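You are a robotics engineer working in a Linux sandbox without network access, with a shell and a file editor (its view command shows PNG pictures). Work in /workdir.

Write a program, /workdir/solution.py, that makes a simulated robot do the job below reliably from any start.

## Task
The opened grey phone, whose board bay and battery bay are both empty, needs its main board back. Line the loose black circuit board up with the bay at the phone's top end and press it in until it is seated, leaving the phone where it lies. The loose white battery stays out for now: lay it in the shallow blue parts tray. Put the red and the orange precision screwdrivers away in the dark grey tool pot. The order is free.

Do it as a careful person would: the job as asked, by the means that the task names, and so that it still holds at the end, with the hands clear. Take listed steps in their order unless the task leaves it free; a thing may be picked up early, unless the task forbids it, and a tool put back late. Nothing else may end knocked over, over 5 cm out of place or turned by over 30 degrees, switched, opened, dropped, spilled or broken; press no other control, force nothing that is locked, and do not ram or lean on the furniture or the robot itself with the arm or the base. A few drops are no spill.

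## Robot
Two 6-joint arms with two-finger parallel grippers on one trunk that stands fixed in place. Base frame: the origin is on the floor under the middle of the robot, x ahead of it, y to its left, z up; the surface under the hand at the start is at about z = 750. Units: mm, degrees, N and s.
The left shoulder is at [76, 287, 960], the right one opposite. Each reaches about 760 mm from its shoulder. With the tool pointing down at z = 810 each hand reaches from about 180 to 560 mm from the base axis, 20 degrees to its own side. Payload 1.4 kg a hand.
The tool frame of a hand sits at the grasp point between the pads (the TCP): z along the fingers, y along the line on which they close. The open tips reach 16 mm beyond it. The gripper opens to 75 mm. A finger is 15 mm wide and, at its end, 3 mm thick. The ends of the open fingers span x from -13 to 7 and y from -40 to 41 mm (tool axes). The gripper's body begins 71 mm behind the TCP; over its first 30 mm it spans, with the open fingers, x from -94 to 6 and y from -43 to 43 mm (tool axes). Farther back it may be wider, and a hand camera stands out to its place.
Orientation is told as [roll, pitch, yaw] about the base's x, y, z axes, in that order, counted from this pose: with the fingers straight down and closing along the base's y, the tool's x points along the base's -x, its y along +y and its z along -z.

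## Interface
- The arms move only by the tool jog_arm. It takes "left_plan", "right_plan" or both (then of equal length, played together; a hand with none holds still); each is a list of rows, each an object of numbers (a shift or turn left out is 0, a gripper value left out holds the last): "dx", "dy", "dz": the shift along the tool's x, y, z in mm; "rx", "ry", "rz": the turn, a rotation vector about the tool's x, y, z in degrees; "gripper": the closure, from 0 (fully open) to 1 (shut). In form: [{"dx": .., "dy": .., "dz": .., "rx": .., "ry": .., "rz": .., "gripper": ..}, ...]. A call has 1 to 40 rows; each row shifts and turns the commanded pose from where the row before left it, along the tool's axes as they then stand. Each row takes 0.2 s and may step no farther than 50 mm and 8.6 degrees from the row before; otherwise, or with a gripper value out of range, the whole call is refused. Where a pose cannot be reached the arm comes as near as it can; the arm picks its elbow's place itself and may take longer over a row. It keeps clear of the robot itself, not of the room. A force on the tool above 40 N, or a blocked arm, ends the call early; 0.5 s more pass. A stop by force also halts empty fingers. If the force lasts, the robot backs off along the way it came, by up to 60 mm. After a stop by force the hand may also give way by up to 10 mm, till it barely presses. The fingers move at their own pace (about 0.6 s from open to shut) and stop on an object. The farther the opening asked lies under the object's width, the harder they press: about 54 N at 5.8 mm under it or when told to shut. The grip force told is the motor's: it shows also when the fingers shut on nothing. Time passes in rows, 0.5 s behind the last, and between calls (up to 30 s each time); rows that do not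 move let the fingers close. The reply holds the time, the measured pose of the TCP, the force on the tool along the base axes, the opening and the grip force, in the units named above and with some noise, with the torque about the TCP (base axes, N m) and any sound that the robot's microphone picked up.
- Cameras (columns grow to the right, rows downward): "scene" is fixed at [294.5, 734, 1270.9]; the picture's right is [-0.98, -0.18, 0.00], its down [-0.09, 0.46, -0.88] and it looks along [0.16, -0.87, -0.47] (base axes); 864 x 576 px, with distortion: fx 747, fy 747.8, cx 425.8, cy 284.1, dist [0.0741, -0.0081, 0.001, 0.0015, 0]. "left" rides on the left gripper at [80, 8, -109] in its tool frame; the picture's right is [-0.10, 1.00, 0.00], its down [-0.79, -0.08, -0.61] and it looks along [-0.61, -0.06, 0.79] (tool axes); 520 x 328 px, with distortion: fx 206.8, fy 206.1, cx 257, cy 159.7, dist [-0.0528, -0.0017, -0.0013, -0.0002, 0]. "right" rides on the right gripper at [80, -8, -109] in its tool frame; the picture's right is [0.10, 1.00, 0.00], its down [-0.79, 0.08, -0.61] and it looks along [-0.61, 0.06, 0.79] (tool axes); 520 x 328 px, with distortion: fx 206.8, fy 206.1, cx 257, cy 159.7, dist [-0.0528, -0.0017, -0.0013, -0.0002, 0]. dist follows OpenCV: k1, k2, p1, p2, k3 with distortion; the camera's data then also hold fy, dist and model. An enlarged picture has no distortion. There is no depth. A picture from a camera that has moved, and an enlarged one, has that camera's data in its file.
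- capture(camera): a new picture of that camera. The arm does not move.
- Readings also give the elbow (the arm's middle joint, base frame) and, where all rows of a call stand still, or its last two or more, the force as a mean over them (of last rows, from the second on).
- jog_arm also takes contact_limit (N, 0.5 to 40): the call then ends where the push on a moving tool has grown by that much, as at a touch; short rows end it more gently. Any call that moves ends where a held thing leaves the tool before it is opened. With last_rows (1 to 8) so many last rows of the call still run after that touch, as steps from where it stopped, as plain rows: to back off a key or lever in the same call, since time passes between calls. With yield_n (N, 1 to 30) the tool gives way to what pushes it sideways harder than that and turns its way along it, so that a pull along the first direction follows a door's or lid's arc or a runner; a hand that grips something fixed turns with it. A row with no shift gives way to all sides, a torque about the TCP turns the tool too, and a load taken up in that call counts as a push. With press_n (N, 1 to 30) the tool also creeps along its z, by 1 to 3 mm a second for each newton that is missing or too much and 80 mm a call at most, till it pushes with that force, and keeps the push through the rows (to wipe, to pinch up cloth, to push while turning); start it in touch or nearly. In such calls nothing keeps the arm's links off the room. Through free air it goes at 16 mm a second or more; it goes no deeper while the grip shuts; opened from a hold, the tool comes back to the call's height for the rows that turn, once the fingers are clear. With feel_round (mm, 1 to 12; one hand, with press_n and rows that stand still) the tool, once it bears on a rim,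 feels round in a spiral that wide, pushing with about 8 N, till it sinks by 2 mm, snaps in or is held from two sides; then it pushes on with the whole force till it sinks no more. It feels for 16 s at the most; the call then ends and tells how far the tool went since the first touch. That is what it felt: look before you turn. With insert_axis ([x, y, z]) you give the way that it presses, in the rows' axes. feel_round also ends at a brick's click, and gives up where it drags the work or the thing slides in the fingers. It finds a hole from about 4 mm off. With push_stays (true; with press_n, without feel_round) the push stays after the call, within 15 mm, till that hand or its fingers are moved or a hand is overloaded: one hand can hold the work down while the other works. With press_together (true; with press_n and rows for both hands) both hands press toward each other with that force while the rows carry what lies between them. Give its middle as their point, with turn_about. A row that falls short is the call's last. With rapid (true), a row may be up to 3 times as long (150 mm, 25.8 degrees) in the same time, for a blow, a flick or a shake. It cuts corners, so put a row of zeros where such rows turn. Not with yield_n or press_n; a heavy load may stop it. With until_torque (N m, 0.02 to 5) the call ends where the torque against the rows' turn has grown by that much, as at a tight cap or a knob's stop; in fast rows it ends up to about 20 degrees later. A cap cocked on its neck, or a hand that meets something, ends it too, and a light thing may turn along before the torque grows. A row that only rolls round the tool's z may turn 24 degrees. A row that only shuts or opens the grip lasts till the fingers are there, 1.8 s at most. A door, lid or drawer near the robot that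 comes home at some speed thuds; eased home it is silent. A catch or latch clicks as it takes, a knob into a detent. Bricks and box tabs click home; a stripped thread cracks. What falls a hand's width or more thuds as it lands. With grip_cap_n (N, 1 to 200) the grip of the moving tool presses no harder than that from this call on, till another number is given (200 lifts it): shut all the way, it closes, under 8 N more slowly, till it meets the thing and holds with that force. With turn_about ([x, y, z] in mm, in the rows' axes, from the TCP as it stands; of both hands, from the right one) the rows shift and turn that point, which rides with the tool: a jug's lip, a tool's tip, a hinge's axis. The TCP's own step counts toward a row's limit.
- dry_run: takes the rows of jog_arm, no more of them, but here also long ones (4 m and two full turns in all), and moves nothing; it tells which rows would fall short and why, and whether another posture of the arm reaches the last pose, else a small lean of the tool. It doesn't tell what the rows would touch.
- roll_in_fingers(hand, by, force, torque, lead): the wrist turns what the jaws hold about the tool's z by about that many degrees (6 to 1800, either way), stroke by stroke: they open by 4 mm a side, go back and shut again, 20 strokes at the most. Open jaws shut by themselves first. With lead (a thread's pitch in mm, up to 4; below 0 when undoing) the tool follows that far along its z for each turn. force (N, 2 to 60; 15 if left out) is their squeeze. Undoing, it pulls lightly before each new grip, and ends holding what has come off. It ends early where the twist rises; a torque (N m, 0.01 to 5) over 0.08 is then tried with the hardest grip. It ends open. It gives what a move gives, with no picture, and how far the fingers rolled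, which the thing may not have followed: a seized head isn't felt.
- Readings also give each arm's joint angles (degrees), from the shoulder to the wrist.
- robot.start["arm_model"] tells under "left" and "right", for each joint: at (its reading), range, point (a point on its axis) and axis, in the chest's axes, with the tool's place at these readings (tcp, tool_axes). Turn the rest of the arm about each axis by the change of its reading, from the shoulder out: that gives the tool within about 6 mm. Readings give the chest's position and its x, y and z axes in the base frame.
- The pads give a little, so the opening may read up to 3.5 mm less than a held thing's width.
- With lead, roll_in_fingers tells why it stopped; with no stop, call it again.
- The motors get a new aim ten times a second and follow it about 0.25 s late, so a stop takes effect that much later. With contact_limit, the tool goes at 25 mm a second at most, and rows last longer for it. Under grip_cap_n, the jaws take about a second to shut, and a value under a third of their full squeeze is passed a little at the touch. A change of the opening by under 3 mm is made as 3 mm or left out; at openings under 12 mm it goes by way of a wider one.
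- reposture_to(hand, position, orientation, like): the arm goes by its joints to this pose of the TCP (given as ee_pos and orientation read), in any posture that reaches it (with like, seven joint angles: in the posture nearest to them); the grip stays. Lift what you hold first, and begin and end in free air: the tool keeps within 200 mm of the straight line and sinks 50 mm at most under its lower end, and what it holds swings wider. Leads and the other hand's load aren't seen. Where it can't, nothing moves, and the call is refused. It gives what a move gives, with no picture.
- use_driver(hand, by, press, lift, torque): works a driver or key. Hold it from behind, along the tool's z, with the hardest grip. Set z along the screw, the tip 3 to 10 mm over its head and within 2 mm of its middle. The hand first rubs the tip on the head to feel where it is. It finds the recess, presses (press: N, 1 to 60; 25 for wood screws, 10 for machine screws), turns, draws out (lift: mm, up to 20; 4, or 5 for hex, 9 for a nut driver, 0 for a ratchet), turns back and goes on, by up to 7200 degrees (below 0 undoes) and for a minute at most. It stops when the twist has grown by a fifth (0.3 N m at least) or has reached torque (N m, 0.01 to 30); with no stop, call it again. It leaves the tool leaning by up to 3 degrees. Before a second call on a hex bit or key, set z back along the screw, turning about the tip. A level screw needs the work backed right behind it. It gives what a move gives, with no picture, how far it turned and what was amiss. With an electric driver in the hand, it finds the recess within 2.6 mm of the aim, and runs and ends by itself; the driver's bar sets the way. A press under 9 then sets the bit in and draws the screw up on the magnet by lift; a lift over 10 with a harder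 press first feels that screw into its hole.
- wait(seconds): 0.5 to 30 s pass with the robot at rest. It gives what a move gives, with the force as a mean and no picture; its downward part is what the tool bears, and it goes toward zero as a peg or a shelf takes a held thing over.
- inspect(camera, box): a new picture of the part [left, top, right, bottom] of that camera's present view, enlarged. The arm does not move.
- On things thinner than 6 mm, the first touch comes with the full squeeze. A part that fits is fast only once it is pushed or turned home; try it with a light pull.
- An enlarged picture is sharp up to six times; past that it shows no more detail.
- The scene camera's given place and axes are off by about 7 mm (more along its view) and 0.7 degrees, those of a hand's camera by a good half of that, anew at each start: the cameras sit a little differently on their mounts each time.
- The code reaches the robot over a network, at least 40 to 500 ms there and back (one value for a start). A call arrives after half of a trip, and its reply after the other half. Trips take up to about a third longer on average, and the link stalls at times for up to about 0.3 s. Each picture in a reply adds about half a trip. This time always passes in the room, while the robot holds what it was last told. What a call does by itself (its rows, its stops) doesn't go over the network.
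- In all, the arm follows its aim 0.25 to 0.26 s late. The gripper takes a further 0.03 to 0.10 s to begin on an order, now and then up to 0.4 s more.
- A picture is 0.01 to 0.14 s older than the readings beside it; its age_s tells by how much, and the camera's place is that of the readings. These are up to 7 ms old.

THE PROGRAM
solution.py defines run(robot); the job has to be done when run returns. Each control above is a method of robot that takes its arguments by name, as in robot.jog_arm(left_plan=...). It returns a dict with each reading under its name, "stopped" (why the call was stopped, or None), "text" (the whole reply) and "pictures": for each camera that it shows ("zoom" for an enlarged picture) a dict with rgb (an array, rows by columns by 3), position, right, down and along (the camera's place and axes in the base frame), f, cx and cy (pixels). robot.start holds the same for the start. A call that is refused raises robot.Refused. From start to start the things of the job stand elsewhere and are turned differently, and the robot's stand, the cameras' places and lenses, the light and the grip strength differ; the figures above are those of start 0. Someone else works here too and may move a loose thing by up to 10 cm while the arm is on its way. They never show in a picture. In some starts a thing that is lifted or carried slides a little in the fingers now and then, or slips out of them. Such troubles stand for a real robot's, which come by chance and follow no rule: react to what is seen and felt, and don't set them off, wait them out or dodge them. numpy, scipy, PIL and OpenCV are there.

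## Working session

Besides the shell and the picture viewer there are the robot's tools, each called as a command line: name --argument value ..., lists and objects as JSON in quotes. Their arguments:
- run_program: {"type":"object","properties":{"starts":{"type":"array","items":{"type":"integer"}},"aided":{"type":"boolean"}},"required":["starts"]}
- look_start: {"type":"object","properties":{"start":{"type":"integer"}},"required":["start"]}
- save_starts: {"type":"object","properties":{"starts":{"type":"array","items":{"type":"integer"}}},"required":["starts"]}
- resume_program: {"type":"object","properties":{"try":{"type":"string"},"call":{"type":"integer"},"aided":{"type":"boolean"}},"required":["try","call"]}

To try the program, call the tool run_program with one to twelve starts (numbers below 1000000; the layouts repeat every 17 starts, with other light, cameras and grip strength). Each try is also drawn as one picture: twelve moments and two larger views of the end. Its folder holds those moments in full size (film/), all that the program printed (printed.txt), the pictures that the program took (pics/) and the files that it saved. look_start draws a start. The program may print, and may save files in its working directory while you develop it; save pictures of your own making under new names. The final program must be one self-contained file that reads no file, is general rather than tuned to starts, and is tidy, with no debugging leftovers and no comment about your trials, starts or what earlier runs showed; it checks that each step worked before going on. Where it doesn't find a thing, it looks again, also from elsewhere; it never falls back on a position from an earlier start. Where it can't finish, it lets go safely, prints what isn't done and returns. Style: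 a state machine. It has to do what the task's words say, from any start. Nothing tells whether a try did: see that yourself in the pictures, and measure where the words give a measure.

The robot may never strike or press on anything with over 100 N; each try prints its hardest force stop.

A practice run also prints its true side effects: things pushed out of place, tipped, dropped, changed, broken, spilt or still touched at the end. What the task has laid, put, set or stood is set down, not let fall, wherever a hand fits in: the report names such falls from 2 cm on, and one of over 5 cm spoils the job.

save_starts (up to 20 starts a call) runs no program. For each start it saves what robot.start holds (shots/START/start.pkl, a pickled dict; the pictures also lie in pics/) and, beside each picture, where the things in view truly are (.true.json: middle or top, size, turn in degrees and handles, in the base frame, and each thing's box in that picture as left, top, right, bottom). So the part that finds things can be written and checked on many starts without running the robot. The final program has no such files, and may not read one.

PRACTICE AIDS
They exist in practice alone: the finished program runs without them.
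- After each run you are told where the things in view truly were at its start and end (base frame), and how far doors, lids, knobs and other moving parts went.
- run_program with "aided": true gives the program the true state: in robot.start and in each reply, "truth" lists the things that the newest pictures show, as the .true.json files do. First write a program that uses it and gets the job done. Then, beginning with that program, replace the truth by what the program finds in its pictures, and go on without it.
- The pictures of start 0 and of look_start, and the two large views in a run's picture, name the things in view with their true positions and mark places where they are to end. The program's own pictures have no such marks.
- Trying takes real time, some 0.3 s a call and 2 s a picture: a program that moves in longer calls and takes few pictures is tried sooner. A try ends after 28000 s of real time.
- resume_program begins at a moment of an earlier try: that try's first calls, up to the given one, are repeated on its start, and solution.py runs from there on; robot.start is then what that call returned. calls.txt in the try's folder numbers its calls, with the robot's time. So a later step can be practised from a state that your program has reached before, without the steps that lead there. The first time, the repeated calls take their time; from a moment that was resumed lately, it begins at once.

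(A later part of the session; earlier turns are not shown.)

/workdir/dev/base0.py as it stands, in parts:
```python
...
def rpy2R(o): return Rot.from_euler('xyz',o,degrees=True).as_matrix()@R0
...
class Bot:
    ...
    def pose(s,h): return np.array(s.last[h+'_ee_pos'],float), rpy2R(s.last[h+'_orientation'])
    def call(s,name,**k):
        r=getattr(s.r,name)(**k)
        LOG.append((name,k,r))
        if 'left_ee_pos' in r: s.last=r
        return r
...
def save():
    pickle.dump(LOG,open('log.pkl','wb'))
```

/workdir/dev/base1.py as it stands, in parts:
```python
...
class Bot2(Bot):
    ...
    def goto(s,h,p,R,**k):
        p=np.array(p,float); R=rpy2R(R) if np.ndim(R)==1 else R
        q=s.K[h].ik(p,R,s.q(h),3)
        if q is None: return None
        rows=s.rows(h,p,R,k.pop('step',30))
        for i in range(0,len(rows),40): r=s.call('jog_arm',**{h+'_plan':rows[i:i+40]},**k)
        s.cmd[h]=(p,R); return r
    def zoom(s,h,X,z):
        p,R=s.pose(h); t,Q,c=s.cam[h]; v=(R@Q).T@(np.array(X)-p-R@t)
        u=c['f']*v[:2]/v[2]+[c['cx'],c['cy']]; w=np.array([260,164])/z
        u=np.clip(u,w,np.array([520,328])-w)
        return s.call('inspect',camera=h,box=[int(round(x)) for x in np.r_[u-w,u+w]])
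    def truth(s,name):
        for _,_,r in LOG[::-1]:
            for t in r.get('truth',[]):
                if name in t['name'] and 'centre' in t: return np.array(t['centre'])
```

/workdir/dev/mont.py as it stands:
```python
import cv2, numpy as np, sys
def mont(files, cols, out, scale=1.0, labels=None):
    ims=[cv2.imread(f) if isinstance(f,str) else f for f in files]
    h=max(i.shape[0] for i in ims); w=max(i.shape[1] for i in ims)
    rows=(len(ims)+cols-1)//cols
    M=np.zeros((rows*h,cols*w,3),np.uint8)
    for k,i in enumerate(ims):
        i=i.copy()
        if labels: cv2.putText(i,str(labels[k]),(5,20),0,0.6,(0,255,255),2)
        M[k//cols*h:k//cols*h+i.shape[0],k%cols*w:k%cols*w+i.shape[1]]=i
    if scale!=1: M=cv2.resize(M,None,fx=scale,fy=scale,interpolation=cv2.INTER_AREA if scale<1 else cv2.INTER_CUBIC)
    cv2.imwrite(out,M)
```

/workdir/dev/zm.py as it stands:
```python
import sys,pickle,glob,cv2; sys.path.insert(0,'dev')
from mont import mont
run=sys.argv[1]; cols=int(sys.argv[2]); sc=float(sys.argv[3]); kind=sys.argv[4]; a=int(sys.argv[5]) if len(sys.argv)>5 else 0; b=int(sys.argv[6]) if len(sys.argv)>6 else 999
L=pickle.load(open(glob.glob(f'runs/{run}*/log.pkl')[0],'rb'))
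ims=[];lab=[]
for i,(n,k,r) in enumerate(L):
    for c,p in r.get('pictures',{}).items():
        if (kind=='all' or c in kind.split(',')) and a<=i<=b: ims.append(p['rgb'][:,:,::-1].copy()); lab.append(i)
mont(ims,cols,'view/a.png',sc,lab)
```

View /workdir/view/a.png

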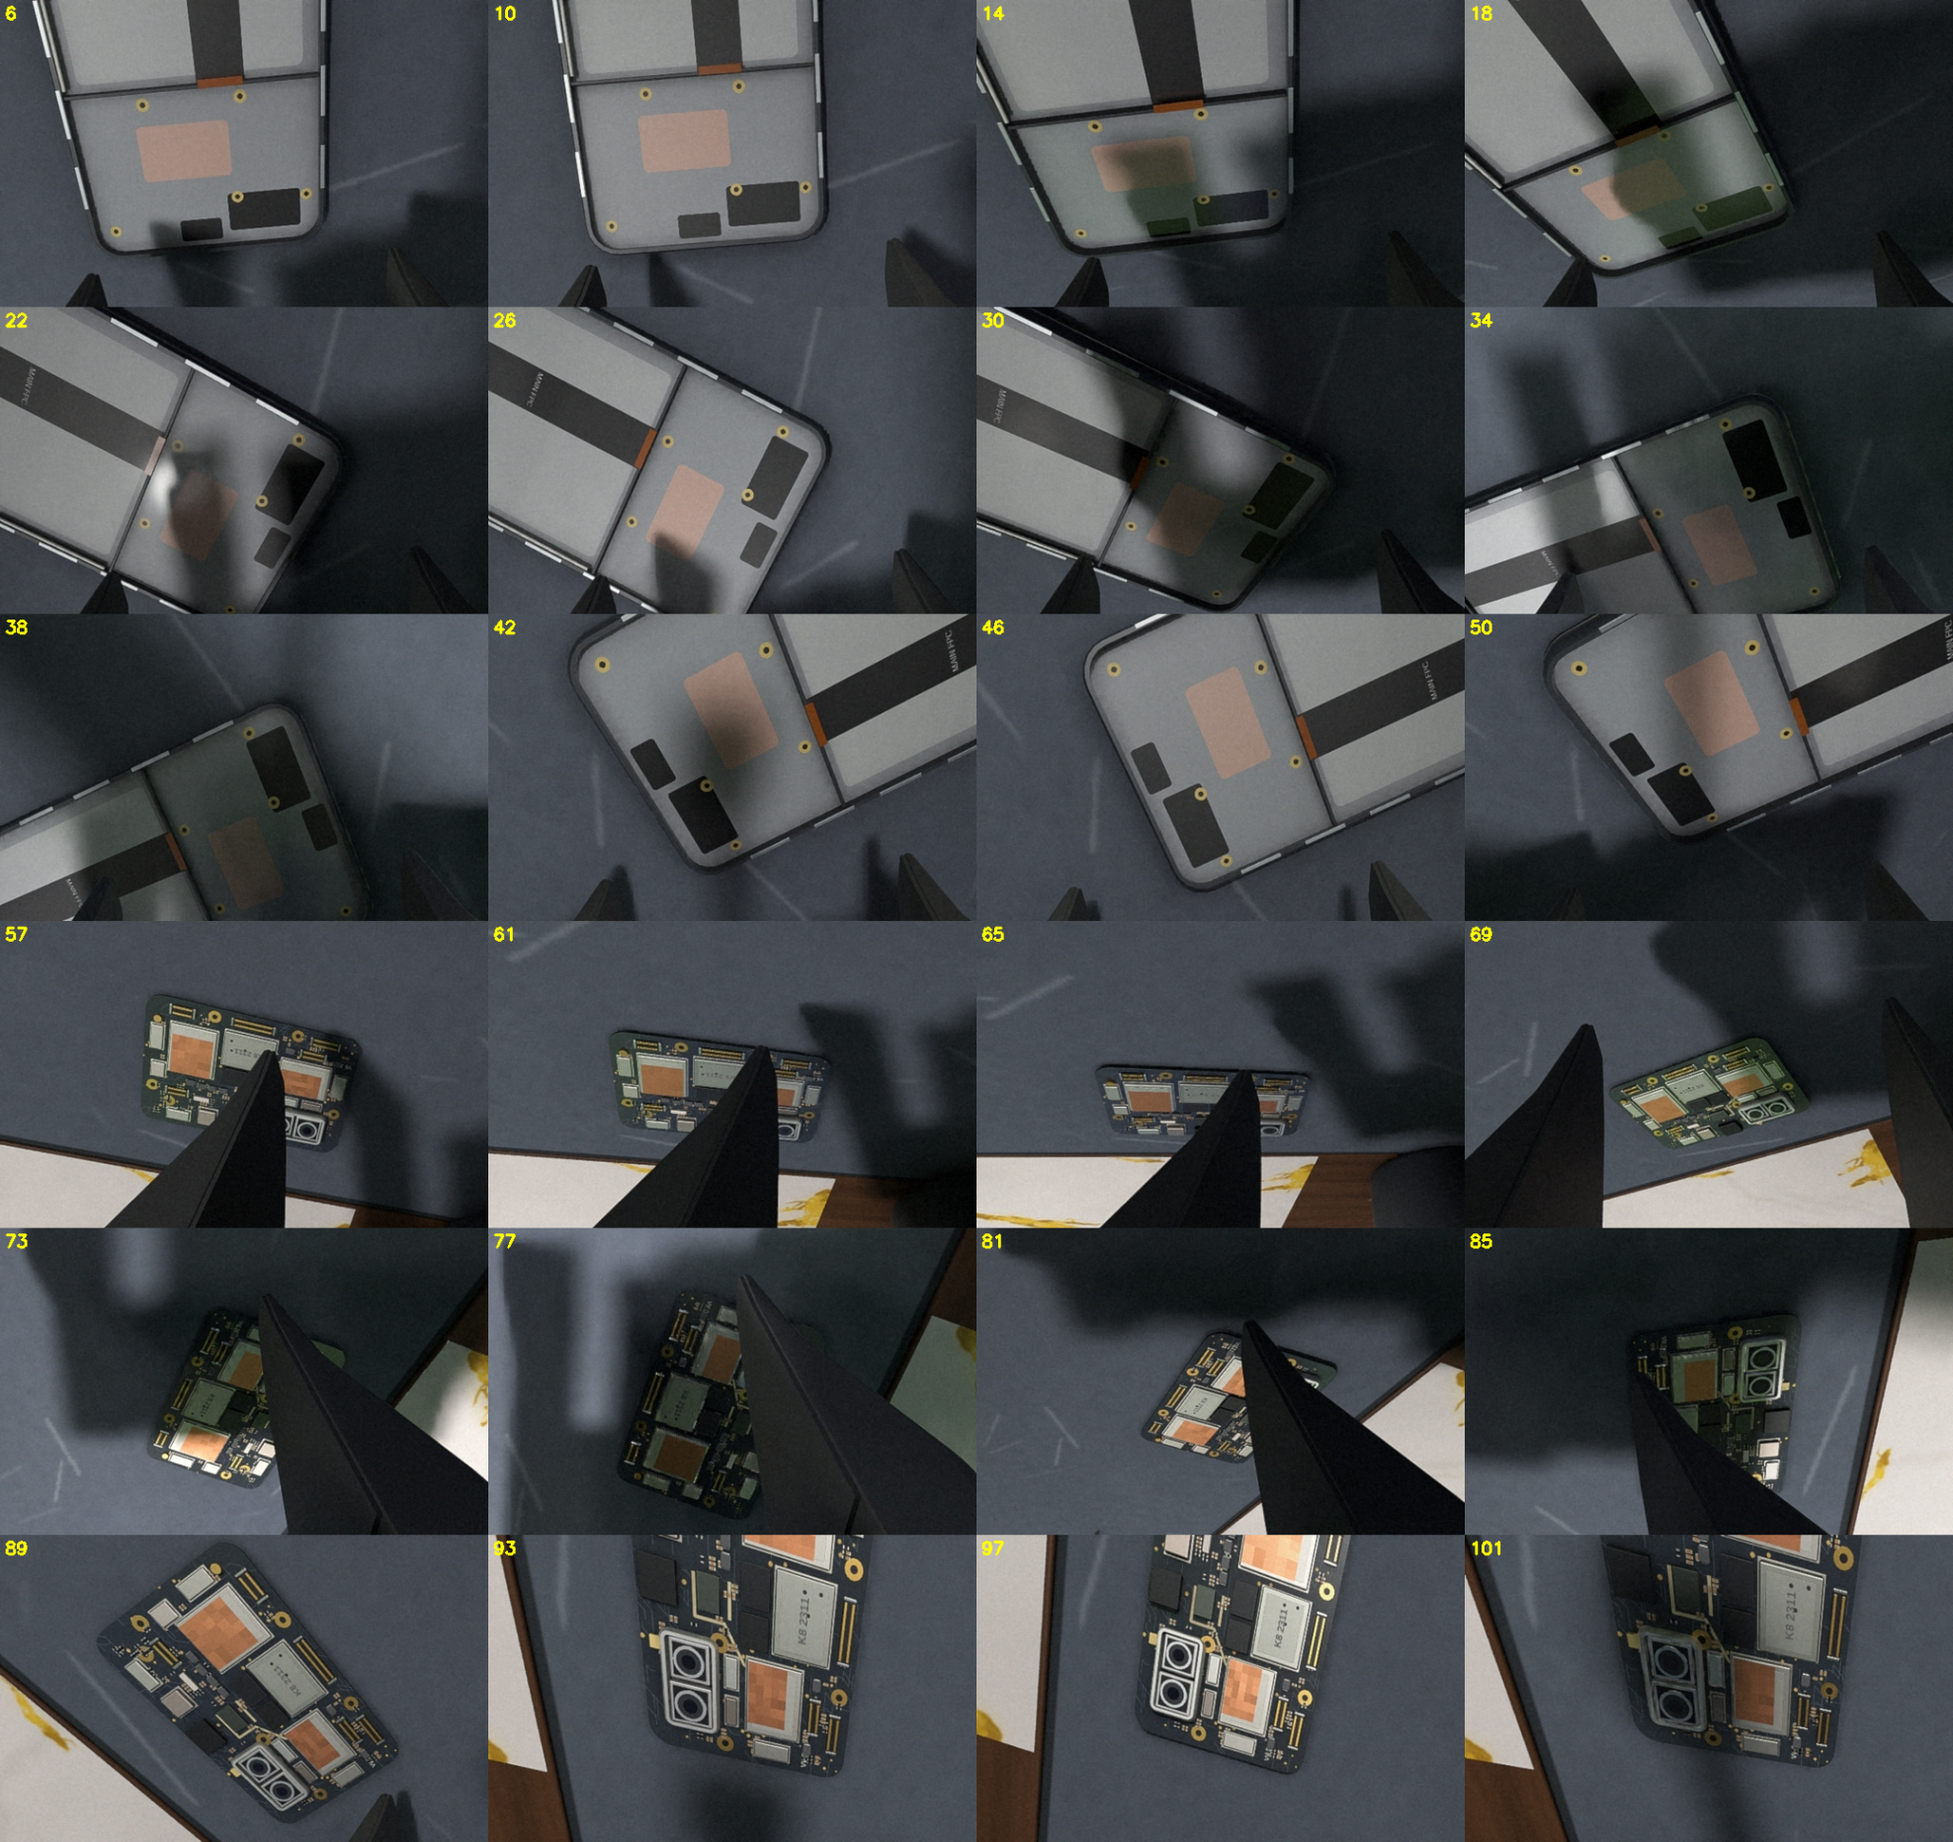

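```bash
cd /workdir && cat > dev/t3.py <<'E'
exec(open('dev/base0.py').read())
np.set_printoptions(precision=1,suppress=True,linewidth=200)
L=pickle.load(open('runs/005_start7/log.pkl','rb'))
for i,(n,k,r) in enumerate(L):
    if n=='jog_arm' and 'left_plan' in k:
        pot=[t['centre'] for t in r['truth'] if 'pot' in t['name']]
        print(i,len(k['left_plan']),r['left_ee_pos'],r['left_orientation'],r['left_joint angles'],r['stopped'],pot,[l[:150] for l in r['text'].split('\n') if not l.startswith(('left_','right_','clock','chest','left joints'))])
E
python3 dev/t3.py
```

```text
2 8 [283.0, 70.5, 867.8] [-0.6, 0.0, -0.1] [40.5, 21.7, 0.0, 104.7, 53.2, 89.6, 40.4] None [[486.0, 320.0, 790.0]] []
4 3 [298.7, 66.8, 803.3] [-0.7, -0.1, 0.0] [39.3, 31.0, 0.0, 107.1, 41.3, 89.6, 39.3] None [[486.0, 320.0, 790.0]] []
8 4 [312.5, 69.3, 792.3] [0.0, 19.3, 0.0] [33.5, 49.4, 0.0, 84.3, 62.5, 79.5, 32.0] None [[486.0, 320.0, 790.0]] []
12 7 [282.9, 71.9, 799.5] [0.5, -19.5, -0.1] [47.7, 18.7, 0.0, 126.6, 21.7, 104.6, 46.0] None [[486.0, 320.0, 790.0]] []
16 7 [279.3, 73.4, 799.5] [-0.2, -24.4, -18.7] [48.4, 14.0, 0.0, 134.7, 9.6, 101.6, 27.5] None [[486.0, 320.0, 790.0]] ["left hand out of reach, approached as far as the arm can: row 4 (row 4: the arm would meet the robot's body; short by 1.0 mm and 4.0 degrees)"]
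20 9 [295.6, 55.9, 798.2] [-3.8, 3.1, -59.0] [46.1, 38.2, 0.0, 97.2, 48.5, 86.9, -12.9] None [[486.0, 320.0, 790.0]] []
24 4 [302.6, 42.1, 788.8] [-4.7, 22.7, -61.0] [48.3, 62.0, 0.0, 63.1, 78.2, 90.3, -11.7] None [[486.0, 320.0, 790.0]] []
28 7 [285.8, 69.1, 797.5] [-4.1, -15.6, -57.9] [43.5, 21.1, 0.0, 123.7, 21.1, 82.2, -14.0] None [[486.0, 320.0, 790.0]] []
32 9 [279.7, 54.5, 799.7] [-5.2, -1.4, -108.6] [52.5, 32.2, 0.0, 106.3, 45.1, 86.0, -56.3] None [[486.0, 320.0, 790.0]] []
36 4 [275.2, 40.6, 792.3] [-5.5, 18.2, -111.3] [60.9, 46.3, 0.0, 89.9, 59.8, 100.3, -48.0] None [[486.0, 320.0, 790.0]] []
40 30 [289.7, 88.0, 795.3] [6.0, 0.7, 70.1] [33.7, 25.0, 0.0, 119.7, 40.9, 87.8, 103.6] None [[486.0, 320.0, 790.0]] []
44 4 [297.6, 100.4, 791.9] [5.2, 20.1, 72.5] [21.4, 27.2, 0.0, 125.1, 31.8, 69.6, 92.3] None [[486.0, 320.0, 790.0]] []
48 7 [286.2, 72.1, 802.7] [5.3, -18.7, 68.9] [45.9, 29.3, 0.0, 109.3, 54.3, 104.5, 117.3] None [[486.0, 320.0, 790.0]] []
52 9 [290.8, 68.5, 862.1] [2.6, 4.3, 20.6] [37.4, 25.7, 0.0, 101.4, 57.4, 87.7, 57.8] None [[486.0, 320.0, 790.0]] []
53 7 [370.3, 247.1, 859.5] [2.4, 4.3, 20.9] [6.1, 27.4, 0.0, 99.3, 58.1, 90.2, 26.9] None [[486.0, 320.0, 790.0]] []
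55 3 [384.5, 254.1, 796.2] [2.2, 4.1, 20.9] [4.9, 36.3, 0.0, 101.2, 47.1, 90.2, 25.7] None [[486.0, 320.0, 790.0]] []
59 4 [365.5, 251.0, 794.1] [3.2, -14.5, 19.7] [10.5, 20.6, 0.0, 125.1, 23.3, 100.0, 29.6] None [[486.0, 320.0, 790.0]] []
63 3 [353.3, 246.5, 794.4] [3.6, -29.4, 18.6] [16.8, 11.5, 0.0, 141.1, 4.8, 109.6, 32.4] None [[486.0, 320.0, 790.0]] []
67 8 [366.0, 248.8, 798.1] [-1.0, -14.9, -23.8] [9.0, 18.7, 0.0, 126.9, 20.2, 85.3, -14.4] None [[486.0, 320.0, 790.0]] []
71 9 [371.2, 233.5, 793.0] [-4.4, 2.2, -68.7] [17.7, 32.7, 0.0, 108.0, 44.2, 88.9, -51.0] None [[486.0, 320.0, 790.0]] []
75 4 [375.9, 219.9, 785.5] [-4.9, 22.2, -71.1] [25.5, 48.7, 0.0, 89.4, 61.3, 102.0, -42.5] None [[486.0, 320.0, 790.0]] []
79 7 [365.0, 248.6, 794.7] [-5.3, -16.2, -67.7] [7.5, 23.1, 0.0, 121.0, 32.5, 73.3, -60.5] None [[486.0, 320.0, 790.0]] []
83 6 [361.5, 233.6, 794.5] [-5.1, 0.1, -98.6] [19.9, 27.4, 0.0, 116.0, 41.7, 89.1, -78.7] None [[486.0, 320.0, 790.0]] []
87 28 [371.5, 264.3, 790.4] [5.9, 1.7, 65.0] [-0.2, 31.5, 0.0, 110.7, 43.8, 91.0, 64.7] None [[491.0, 354.0, 790.0]] []
91 8 [357.7, 266.4, 792.6] [5.3, -3.1, 110.2] [-0.9, 22.6, 0.0, 123.6, 39.9, 91.1, 109.6] None [[492.0, 357.0, 790.0]] []
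95 4 [355.4, 280.8, 789.6] [4.2, 16.7, 111.9] [-14.1, 22.9, 0.0, 131.0, 28.1, 72.9, 96.9] None [[492.0, 357.0, 790.0]] []
99 7 [362.9, 259.8, 796.9] [4.8, -15.2, 109.0] [6.6, 25.8, 0.0, 116.4, 48.9, 101.5, 117.4] None [[492.0, 357.0, 790.0]] ['left hand out of reach, approached as far as the arm can: row 7 (row 7: joint 6 at its end (1 is at the shoulder); short by 5.0 mm and 5.0 degrees)']
103 16 [366.7, 263.0, 855.2] [-4.1, 4.3, 20.2] [1.0, 24.7, 0.0, 104.5, 53.2, 84.6, 21.3] None [[492.0, 357.0, 790.0]] []
```

```bash
cd /workdir && cat > dev/geo1.py <<'E'
exec(open('dev/base0.py').read())
from scipy.optimize import least_squares
np.set_printoptions(precision=2,suppress=True,linewidth=200)
def camR(p):
    u,s,vt=np.linalg.svd(np.array([p['right'],p['down'],p['along']]).T); return u@vt
L=pickle.load(open('runs/005_start7/log.pkl','rb'))
def ring(rgb,u,r):
    f=rgb.astype(np.float32); y=np.minimum(f[...,0],f[...,1]*1.15)-f[...,2]
    u=np.array(u,float)
    for it in range(6):
        yy,xx=np.mgrid[:y.shape[0],:y.shape[1]]; m=(np.hypot(xx-u[0],yy-u[1])<r*1.6)
        lo,hi=np.percentile(y[m],[30,95]); w=np.clip((y-lo)/(hi-lo)-0.25,0,0.5)*m
        u=np.array([(w*xx).sum(),(w*yy).sum()])/w.sum()
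    return u
s=0.95
def P(idx,col,row,pts): return idx,[None if p is None else (p[0]/s-col*520,p[1]/s-row*327) for p in pts]
bay=[P(6,0,0,[(144,106),(242,97),(117,234),(240,199),(310,196)]),P(10,1,0,[(653,95),(747,87),(618,229),(745,191),(815,189)]),
 P(14,2,0,[(1108,128),(1215,115),(1094,236),(1217,202),(1289,196)]),P(18,3,0,[(1594,172),(1684,137),(1624,261),(1721,210),(1790,189)]),
 P(22,0,1,[(146,529),None,None,(265,507),(302,445)]),P(26,1,1,[(639,528),(675,447),None,(756,501),(792,437)]),
 P(30,2,1,[(1144,532),(1176,467),(1231,601),(1264,516),(1304,464)]),P(34,3,1,[(1714,591),(1678,519),(1836,598),(1770,498),(1746,429)]),
 P(38,0,2,[(222,919),(186,840),(350,922),(277,812),(251,742)]),P(42,1,2,[(775,658),(814,755),(609,673),(715,795),(744,855)]),
 P(46,2,2,[(1276,676),(1311,771),(1127,677),(1215,804),(1241,871)]),P(50,3,2,[(1773,655),(1807,742),(1597,676),(1706,780),(1733,827)])]
brd=[P(57,0,3,[(217,1028),(302,1049),(154,1097),None,(337,1128)]),P(69,3,3,[(1676,1085),(1748,1062),(1651,1135),(1755,1120),(1815,1099)]),
 P(89,0,5,[(285,1639),(354,1723),(141,1642),(266,1759),(319,1812)]),P(93,1,5,[(864,1588),(848,1718),None,(729,1655),(734,1765)]),
 P(97,2,5,[(1343,1611),(1320,1718),None,(1221,1664),(1212,1754)]),P(101,3,5,[(1865,1577),(1851,1711),None,(1721,1659),(1733,1758)]),
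 P(77,1,4,[(643,1395+28),(669,1365),(733,1521),None,None]) ][:6]
out={}
for name,obs,X0 in(('bay',bay,[281,70,752]),('brd',brd,[419,210,751])):
    V=[]
    for i,pts in obs:
        p=L[i][2]['pictures']['zoom']
        U=[None if u is None else ring(p['rgb'],u,1.6*p['f']/np.linalg.norm(p['position']-X0)) for u in pts]
        V.append((i,p,U))
    init=np.array([[-19,-12,0],[-19,9,0],[14,-25,0],[8,8,0],[9,27,0]],float)+X0
    def res(v):
        X=v[:15].reshape(5,3); o=[]
        for k,(i,p,U) in enumerate(V):
            w=v[15+6*k:21+6*k]; R=Rot.from_rotvec(w[:3]).as_matrix()@camR(p); t=p['position']+w[3:]
            for x,u in zip(X,U):
                if u is None: continue
                c=(x-t)@R; o+=list((p['f']*c[:2]/c[2]+[p['cx'],p['cy']]-u)/0.3)
            o+=list(w[:3]/0.05)+list(w[3:]/6)
        o+=list((X[:,2]-X0[2])/0.05)
        return np.array(o)
    r=least_squares(res,np.r_[init.ravel(),np.zeros(6*len(V))],loss='soft_l1')
    X=r.x[:15].reshape(5,3); print(name,X-X0,'rms',np.sqrt(np.mean(r.fun**2)))
    d=np.linalg.norm(X[:,None]-X[None],axis=2); print(d[np.triu_indices(5,1)])
    out[name]=[]
    for k,(i,p,U) in enumerate(V):
        w=r.x[15+6*k:21+6*k]; e=np.array(L[i][2]['left_ee_pos']) if 'left_ee_pos' in L[i][2] else np.array(L[i-1][2]['left_ee_pos'])
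        print(i,np.degrees(w[:3]),w[3:],'tcp',Rot.from_rotvec(w[:3]).apply(e-p['position'])+p['position']+w[3:]-e,L[i-1][2]['left_joint angles'])
        out[name].append((i,p,Rot.from_rotvec(w[:3]).as_matrix()@camR(p),p['position']+w[3:],U))
    out[name+'X']=X
pickle.dump(out,open('dev/geo1.pkl','wb'))
E
python3 dev/geo1.py
```

```text
bay [[-26.43 -22.29   0.02]
 [-25.96   4.32  -0.03]
 [  9.67 -37.74   0.  ]
 [  2.58   0.84   0.01]
 [  3.89  21.43   0.  ]] rms 0.4741571286646821
[26.61 39.27 37.11 53.21 55.12 28.75 34.4  39.22 59.45 20.63]
6 [ 2.45  2.47 -0.2 ] [-1.59 -3.12  0.74] tcp [-6.4   1.34 -2.92] [39.3, 31.0, 0.0, 107.1, 41.3, 89.6, 39.3]
10 [ 2.27  2.53 -0.28] [ 0.95 -6.19  2.74] tcp [-4.84 -1.19  0.91] [33.5, 49.4, 0.0, 84.3, 62.5, 79.6, 32.0]
14 [ 2.66  2.85 -0.15] [ 0.17  2.19 -1.5 ] tcp [-3.79  5.58 -7.23] [47.7, 18.7, 0.0, 126.7, 21.6, 104.5, 45.9]
18 [ 2.42  3.12 -0.5 ] [ 0.64  4.11 -1.35] tcp [-3.57  6.14 -9.08] [48.4, 14.0, 0.0, 134.7, 9.6, 101.6, 27.5]
22 [ 1.75  1.97 -0.06] [-1.13  2.6   0.71] tcp [-5.12  6.06 -2.22] [46.2, 38.2, 0.0, 97.2, 48.5, 87.0, -12.8]
26 [2.74 1.64 0.12] [-0.14 -1.75  3.98] tcp [-3.84  4.55  2.44] [48.3, 61.9, 0.0, 63.1, 78.2, 90.3, -11.7]
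30 [ 2.9   2.79 -0.21] [-3.84  0.73  0.49] tcp [-8.42  4.96 -6.35] [43.5, 21.1, 0.0, 123.7, 21.1, 82.2, -14.0]
34 [2.96 1.87 0.17] [-1.17  3.52 -0.7 ] tcp [-4.46  8.92 -2.86] [52.6, 32.1, 0.0, 106.3, 45.1, 85.9, -56.3]
38 [3.13 0.89 0.11] [0.33 2.58 1.09] tcp [-1.61  9.51  0.02] [61.0, 46.3, 0.0, 89.9, 59.8, 100.3, -48.0]
42 [ 2.42  2.6  -0.28] [ 1.06 -2.98 -6.93] tcp [-3.51  1.55 -4.58] [33.7, 25.0, 0.0, 119.7, 41.0, 87.9, 103.6]
46 [ 1.23  2.74 -0.27] [ 2.26 -5.08 -4.04] tcp [-3.78 -2.33 -3.51] [21.4, 27.2, 0.0, 125.1, 31.8, 69.6, 92.3]
50 [2.73 1.86 0.08] [ 2.05  1.38 -7.07] tcp [-0.58  5.06 -3.21] [45.9, 29.3, 0.0, 109.3, 54.3, 104.5, 117.3]
brd [[-21.68 -16.47   0.07]
 [-20.37   9.51  -0.08]
 [  7.01 -35.56  -0.02]
 [  6.9    2.64  -0.01]
 [  6.73  25.54   0.03]] rms 6.943987478785864
[26.01 34.46 34.38 50.71 52.74 28.13 31.49 38.2  61.11 22.9 ]
57 [ 0.12  2.64 -1.85] [ 3.57 -0.56  6.4 ] tcp [-1.1  -2.45  3.41] [4.9, 36.3, 0.0, 101.2, 47.2, 90.2, 25.7]
69 [-1.53 -7.77 13.23] [-20.73 -42.77 -39.25] tcp [ -0.69 -21.07 -24.19] [9.0, 18.7, 0.0, 126.9, 20.2, 85.2, -14.4]
89 [-0.07  2.44 -1.95] [ 3.92 -2.11  2.1 ] tcp [ 1.52 -3.2   0.81] [-0.2, 31.5, 0.0, 110.8, 43.8, 91.0, 64.7]
93 [-4.19 -0.48 -2.3 ] [-2.52  9.66 -1.16] tcp [ 1.46  2.99 -7.01] [-0.8, 22.6, 0.0, 123.6, 39.8, 91.2, 109.5]
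97 [-3.59 -1.41 -2.36] [-2.23  6.1  -3.16] tcp [ 2.53 -1.38 -5.92] [-14.1, 22.9, 0.0, 131.0, 28.2, 72.9, 96.9]
101 [ 1.06  2.62 -1.46] [ 4.96 -0.89 -3.2 ] tcp [3.73 1.58 0.36] [6.6, 25.8, 0.0, 116.3, 48.9, 101.5, 117.4]
```

```bash
cd /workdir && cat > dev/geo2.py <<'E'
import pickle,numpy as np,cv2,sys
sys.path.insert(0,'dev'); from mont import mont
G=pickle.load(open('dev/geo1.pkl','rb'))
def rect(p,R,t,c,z,hx,hy,s=10):
    ys,xs=np.meshgrid(np.arange(-hy*s,hy*s)/s,np.arange(-hx*s,hx*s)/s)
    X=np.stack([xs+c[0],ys+c[1],np.full_like(xs,z)],-1); v=(X-t)@R
    im=cv2.remap(p['rgb'][:,:,::-1],(p['f']*v[...,0]/v[...,2]+p['cx']).astype('f4'),(p['f']*v[...,1]/v[...,2]+p['cy']).astype('f4'),cv2.INTER_CUBIC)
    im=np.clip((im/255.)**0.7*300,0,255).astype(np.uint8)
    for k in range(0,2*hy+1,5): cv2.line(im,(k*s,0),(k*s,6 if k%10 else 12),(0,255,255))
    for k in range(0,2*hx+1,5): cv2.line(im,(0,k*s),(6 if k%10 else 12,k*s),(0,255,255))
    return im
ims=[];lab=[]
for i,p,R,t,U in G['bay']:
    if i in(10,14,26,42,46,50): ims.append(rect(p,R,t,[272,62],752,30,40,8)); lab.append(i); print(i,t-[272,62,752])
mont(ims,3,'view/a.png',1,lab)
E
python3 dev/geo2.py
```

```text
10 [  2.05044953   8.91261719 172.43635911]
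14 [-101.13106781   19.69011318  122.10352419]
26 [ 29.95956807  14.44944339 171.781553  ]
42 [ -4.53744943 -52.2768563  146.97110355]
46 [ 18.95993836  -3.08287178 166.05638569]
50 [-21.54633374 -92.71805905 122.03246591]
```

View /workdir/view/a.png

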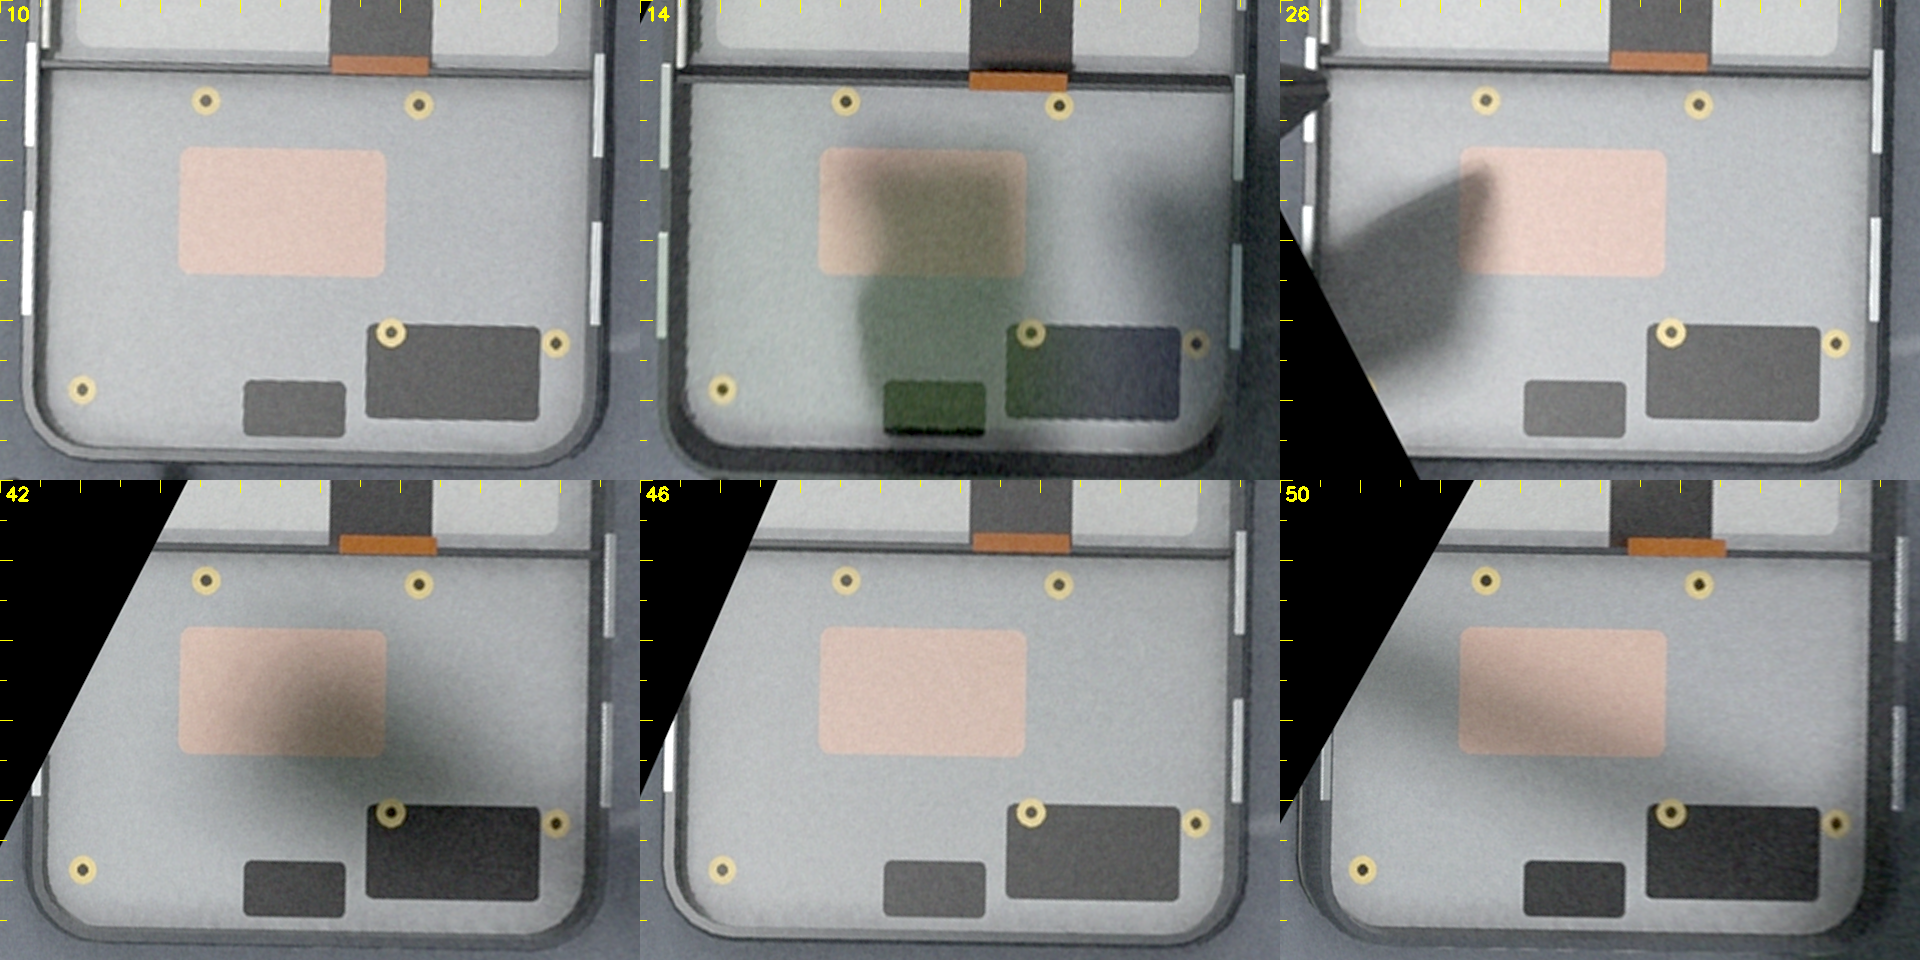

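```bash
cd /workdir && python3 - <<'E'
s=open('dev/base1.py').read()
s=s.replace("        s.cmd[h]=(p,R); return r","        s.cmd[h]=s.pose(h) if (r['stopped'] or 'out of reach' in r['text']) else (p,R)\n        return r")
open('dev/base1.py','w').write(s)
E
cat > dev/e4.py <<'E'
def run(robot):
    b=Bot2(robot)
    def views(h,X,vs,z,back=45,low=790,side=18):
        b.goto(h,X+[-20,0,130],[0,0,0])
        for o in vs:
            R=rpy2R(o); p=X-R@np.array([side,0,back]); p[2]=max(p[2],low)
            if b.goto(h,p,R) is None: continue
            b.zoom(h,X,z)
        b.call('capture',camera=h)
        b.goto(h,X+[-20,0,130],[0,0,0])
    try:
        board=b.truth('black main'); ph=b.truth('grey phone'); bat=b.truth('white phone'); tray=b.truth('tray'); pot=b.truth('pot')
        red=b.truth('red prec'); ora=b.truth('orange prec')
        b.goto('right',[300,-300,950],[0,0,0])
        views('left',board,[(0,0,0),(0,25,0),(0,-20,0),(0,0,-45),(0,10,-90),(0,-15,-90),(0,0,45),(0,10,80),(0,-15,80)],3.6)
        views('left',ph,[(0,15,0),(0,0,0),(0,0,-90)],2.0,back=70)
        views('left',red,[(0,20,0),(0,0,70),(0,-20,70)],2.6)
        for o,p in (((0,0,0),[-90,0,130]),((0,-30,0),[-130,40,120]),((0,25,0),[-60,0,140])):
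            if b.goto('left',pot+p,o) is not None: b.zoom('left',pot+[0,0,30],2.2)
        b.goto('left',[300,300,950],[0,0,0])
        views('right',bat,[(0,20,0),(0,0,0),(0,0,90),(0,-20,90)],2.8,back=55)
        views('right',ora,[(0,15,0),(0,-15,0)],2.8)
        views('right',tray,[(0,20,0),(0,0,0)],2.0,back=80)
        b.goto('right',[330,-60,900],[0,0,0]); b.goto('left',[330,130,900],[0,0,0])
        for h,o in (('left','right'),('right','left')):
            b.zoom(h,b.pose(o)[0]+[0,0,20],2.5)
        b.goto('left',[330,110,900],[0,0,-90]); b.zoom('right',b.pose('left')[0]+[0,0,20],2.5)
        b.goto('left',[330,250,900],[0,0,0]); b.goto('right',[480,-100,900],[0,-25,30])
        for g in (0,0.5,1):
            b.call('jog_arm',right_plan=[{'gripper':g}]); b.zoom('right',b.pose('right')[0],2.4)
    finally:
        save()
E
cat dev/base0.py dev/kin0.py dev/base1.py dev/e4.py > solution.py
```

```text
(no output)
```

run_program --starts '[16]' --aided true

```text
start 16: the program ran to its end; ended at 89 s after 76 calls; force stops 0; side effects: none; picture: runs/006_start16/film.png
truly, at the start (base frame, mm): red precision screwdriver middle [349.0, 256.0, 754.0], turned -90.0 degrees; grey tool pot middle [530.0, 299.0, 790.0], turned -48.0 degrees; orange precision screwdriver middle [464.0, -21.0, 755.0], turned -8.0 degrees; white phone battery middle [480.0, -99.0, 752.0], turned 0.0 degrees; blue parts tray top [313.0, -138.0, 752.0], turned 41.0 degrees; opened grey phone middle [282.0, 20.0, 753.0], turned -90.0 degrees; blue parts tray middle [313.0, -138.0, 758.0], turned 44.0 degrees; loudspeaker module middle [218.0, 0.0, 754.0], turned -90.0 degrees; black main board middle [469.0, 160.0, 752.0], turned -90.0 degrees; blue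 bottle cap middle [588.0, 429.0, 1061.0], turned -50.0 degrees; large water bottle middle [588.0, 429.0, 907.0], turned -50.0 degrees
truly, at the end (base frame, mm): red precision screwdriver middle [349.0, 256.0, 754.0], turned -90.0 degrees; grey tool pot middle [528.0, 310.0, 790.0], turned -53.0 degrees; orange precision screwdriver middle [464.0, -21.0, 755.0], turned -8.0 degrees; white phone battery middle [480.0, -99.0, 752.0], turned 0.0 degrees; blue parts tray top [313.0, -138.0, 752.0], turned 41.0 degrees; opened grey phone middle [282.0, 20.0, 753.0], turned -90.0 degrees; black main board middle [469.0, 160.0, 752.0], turned -90.0 degrees; blue parts tray middle [313.0, -138.0, 758.0], turned 44.0 degrees; used tissue wad middle [646.0, -51.0, 753.0]; green main board middle [666.0, -150.0, 755.0], turned 112.0 degrees; short side strap middle [572.0, -309.0, 757.0]; opened black phone middle [709.0, -133.0, 753.0], turned 112.0 degrees; black phone battery middle [719.0, -129.0, 755.0], turned 112.0 degrees; blue film strip middle [709.0, -188.0, 750.0], turned -90.0 degrees; black head mount plate middle [574.0, -345.0, 758.0], turned -86.0 degrees; loudspeaker module middle [218.0, 0.0, 754.0], turned -90.0 degrees
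truly, parts that move: clear swing hood turns from 0 (shut) to 72 (open) degrees: -0 at the start, -0 to -0 on the way, -0 at the end; grey phone power key slides from 0 (shut) to 1 (open) mm: -0 at the start, -0 to -0 on the way, -0 at the end
```

```bash
cd /workdir && python3 dev/zm.py 006 4 0.95 zoom 0 58
```

```text
(no output)
```

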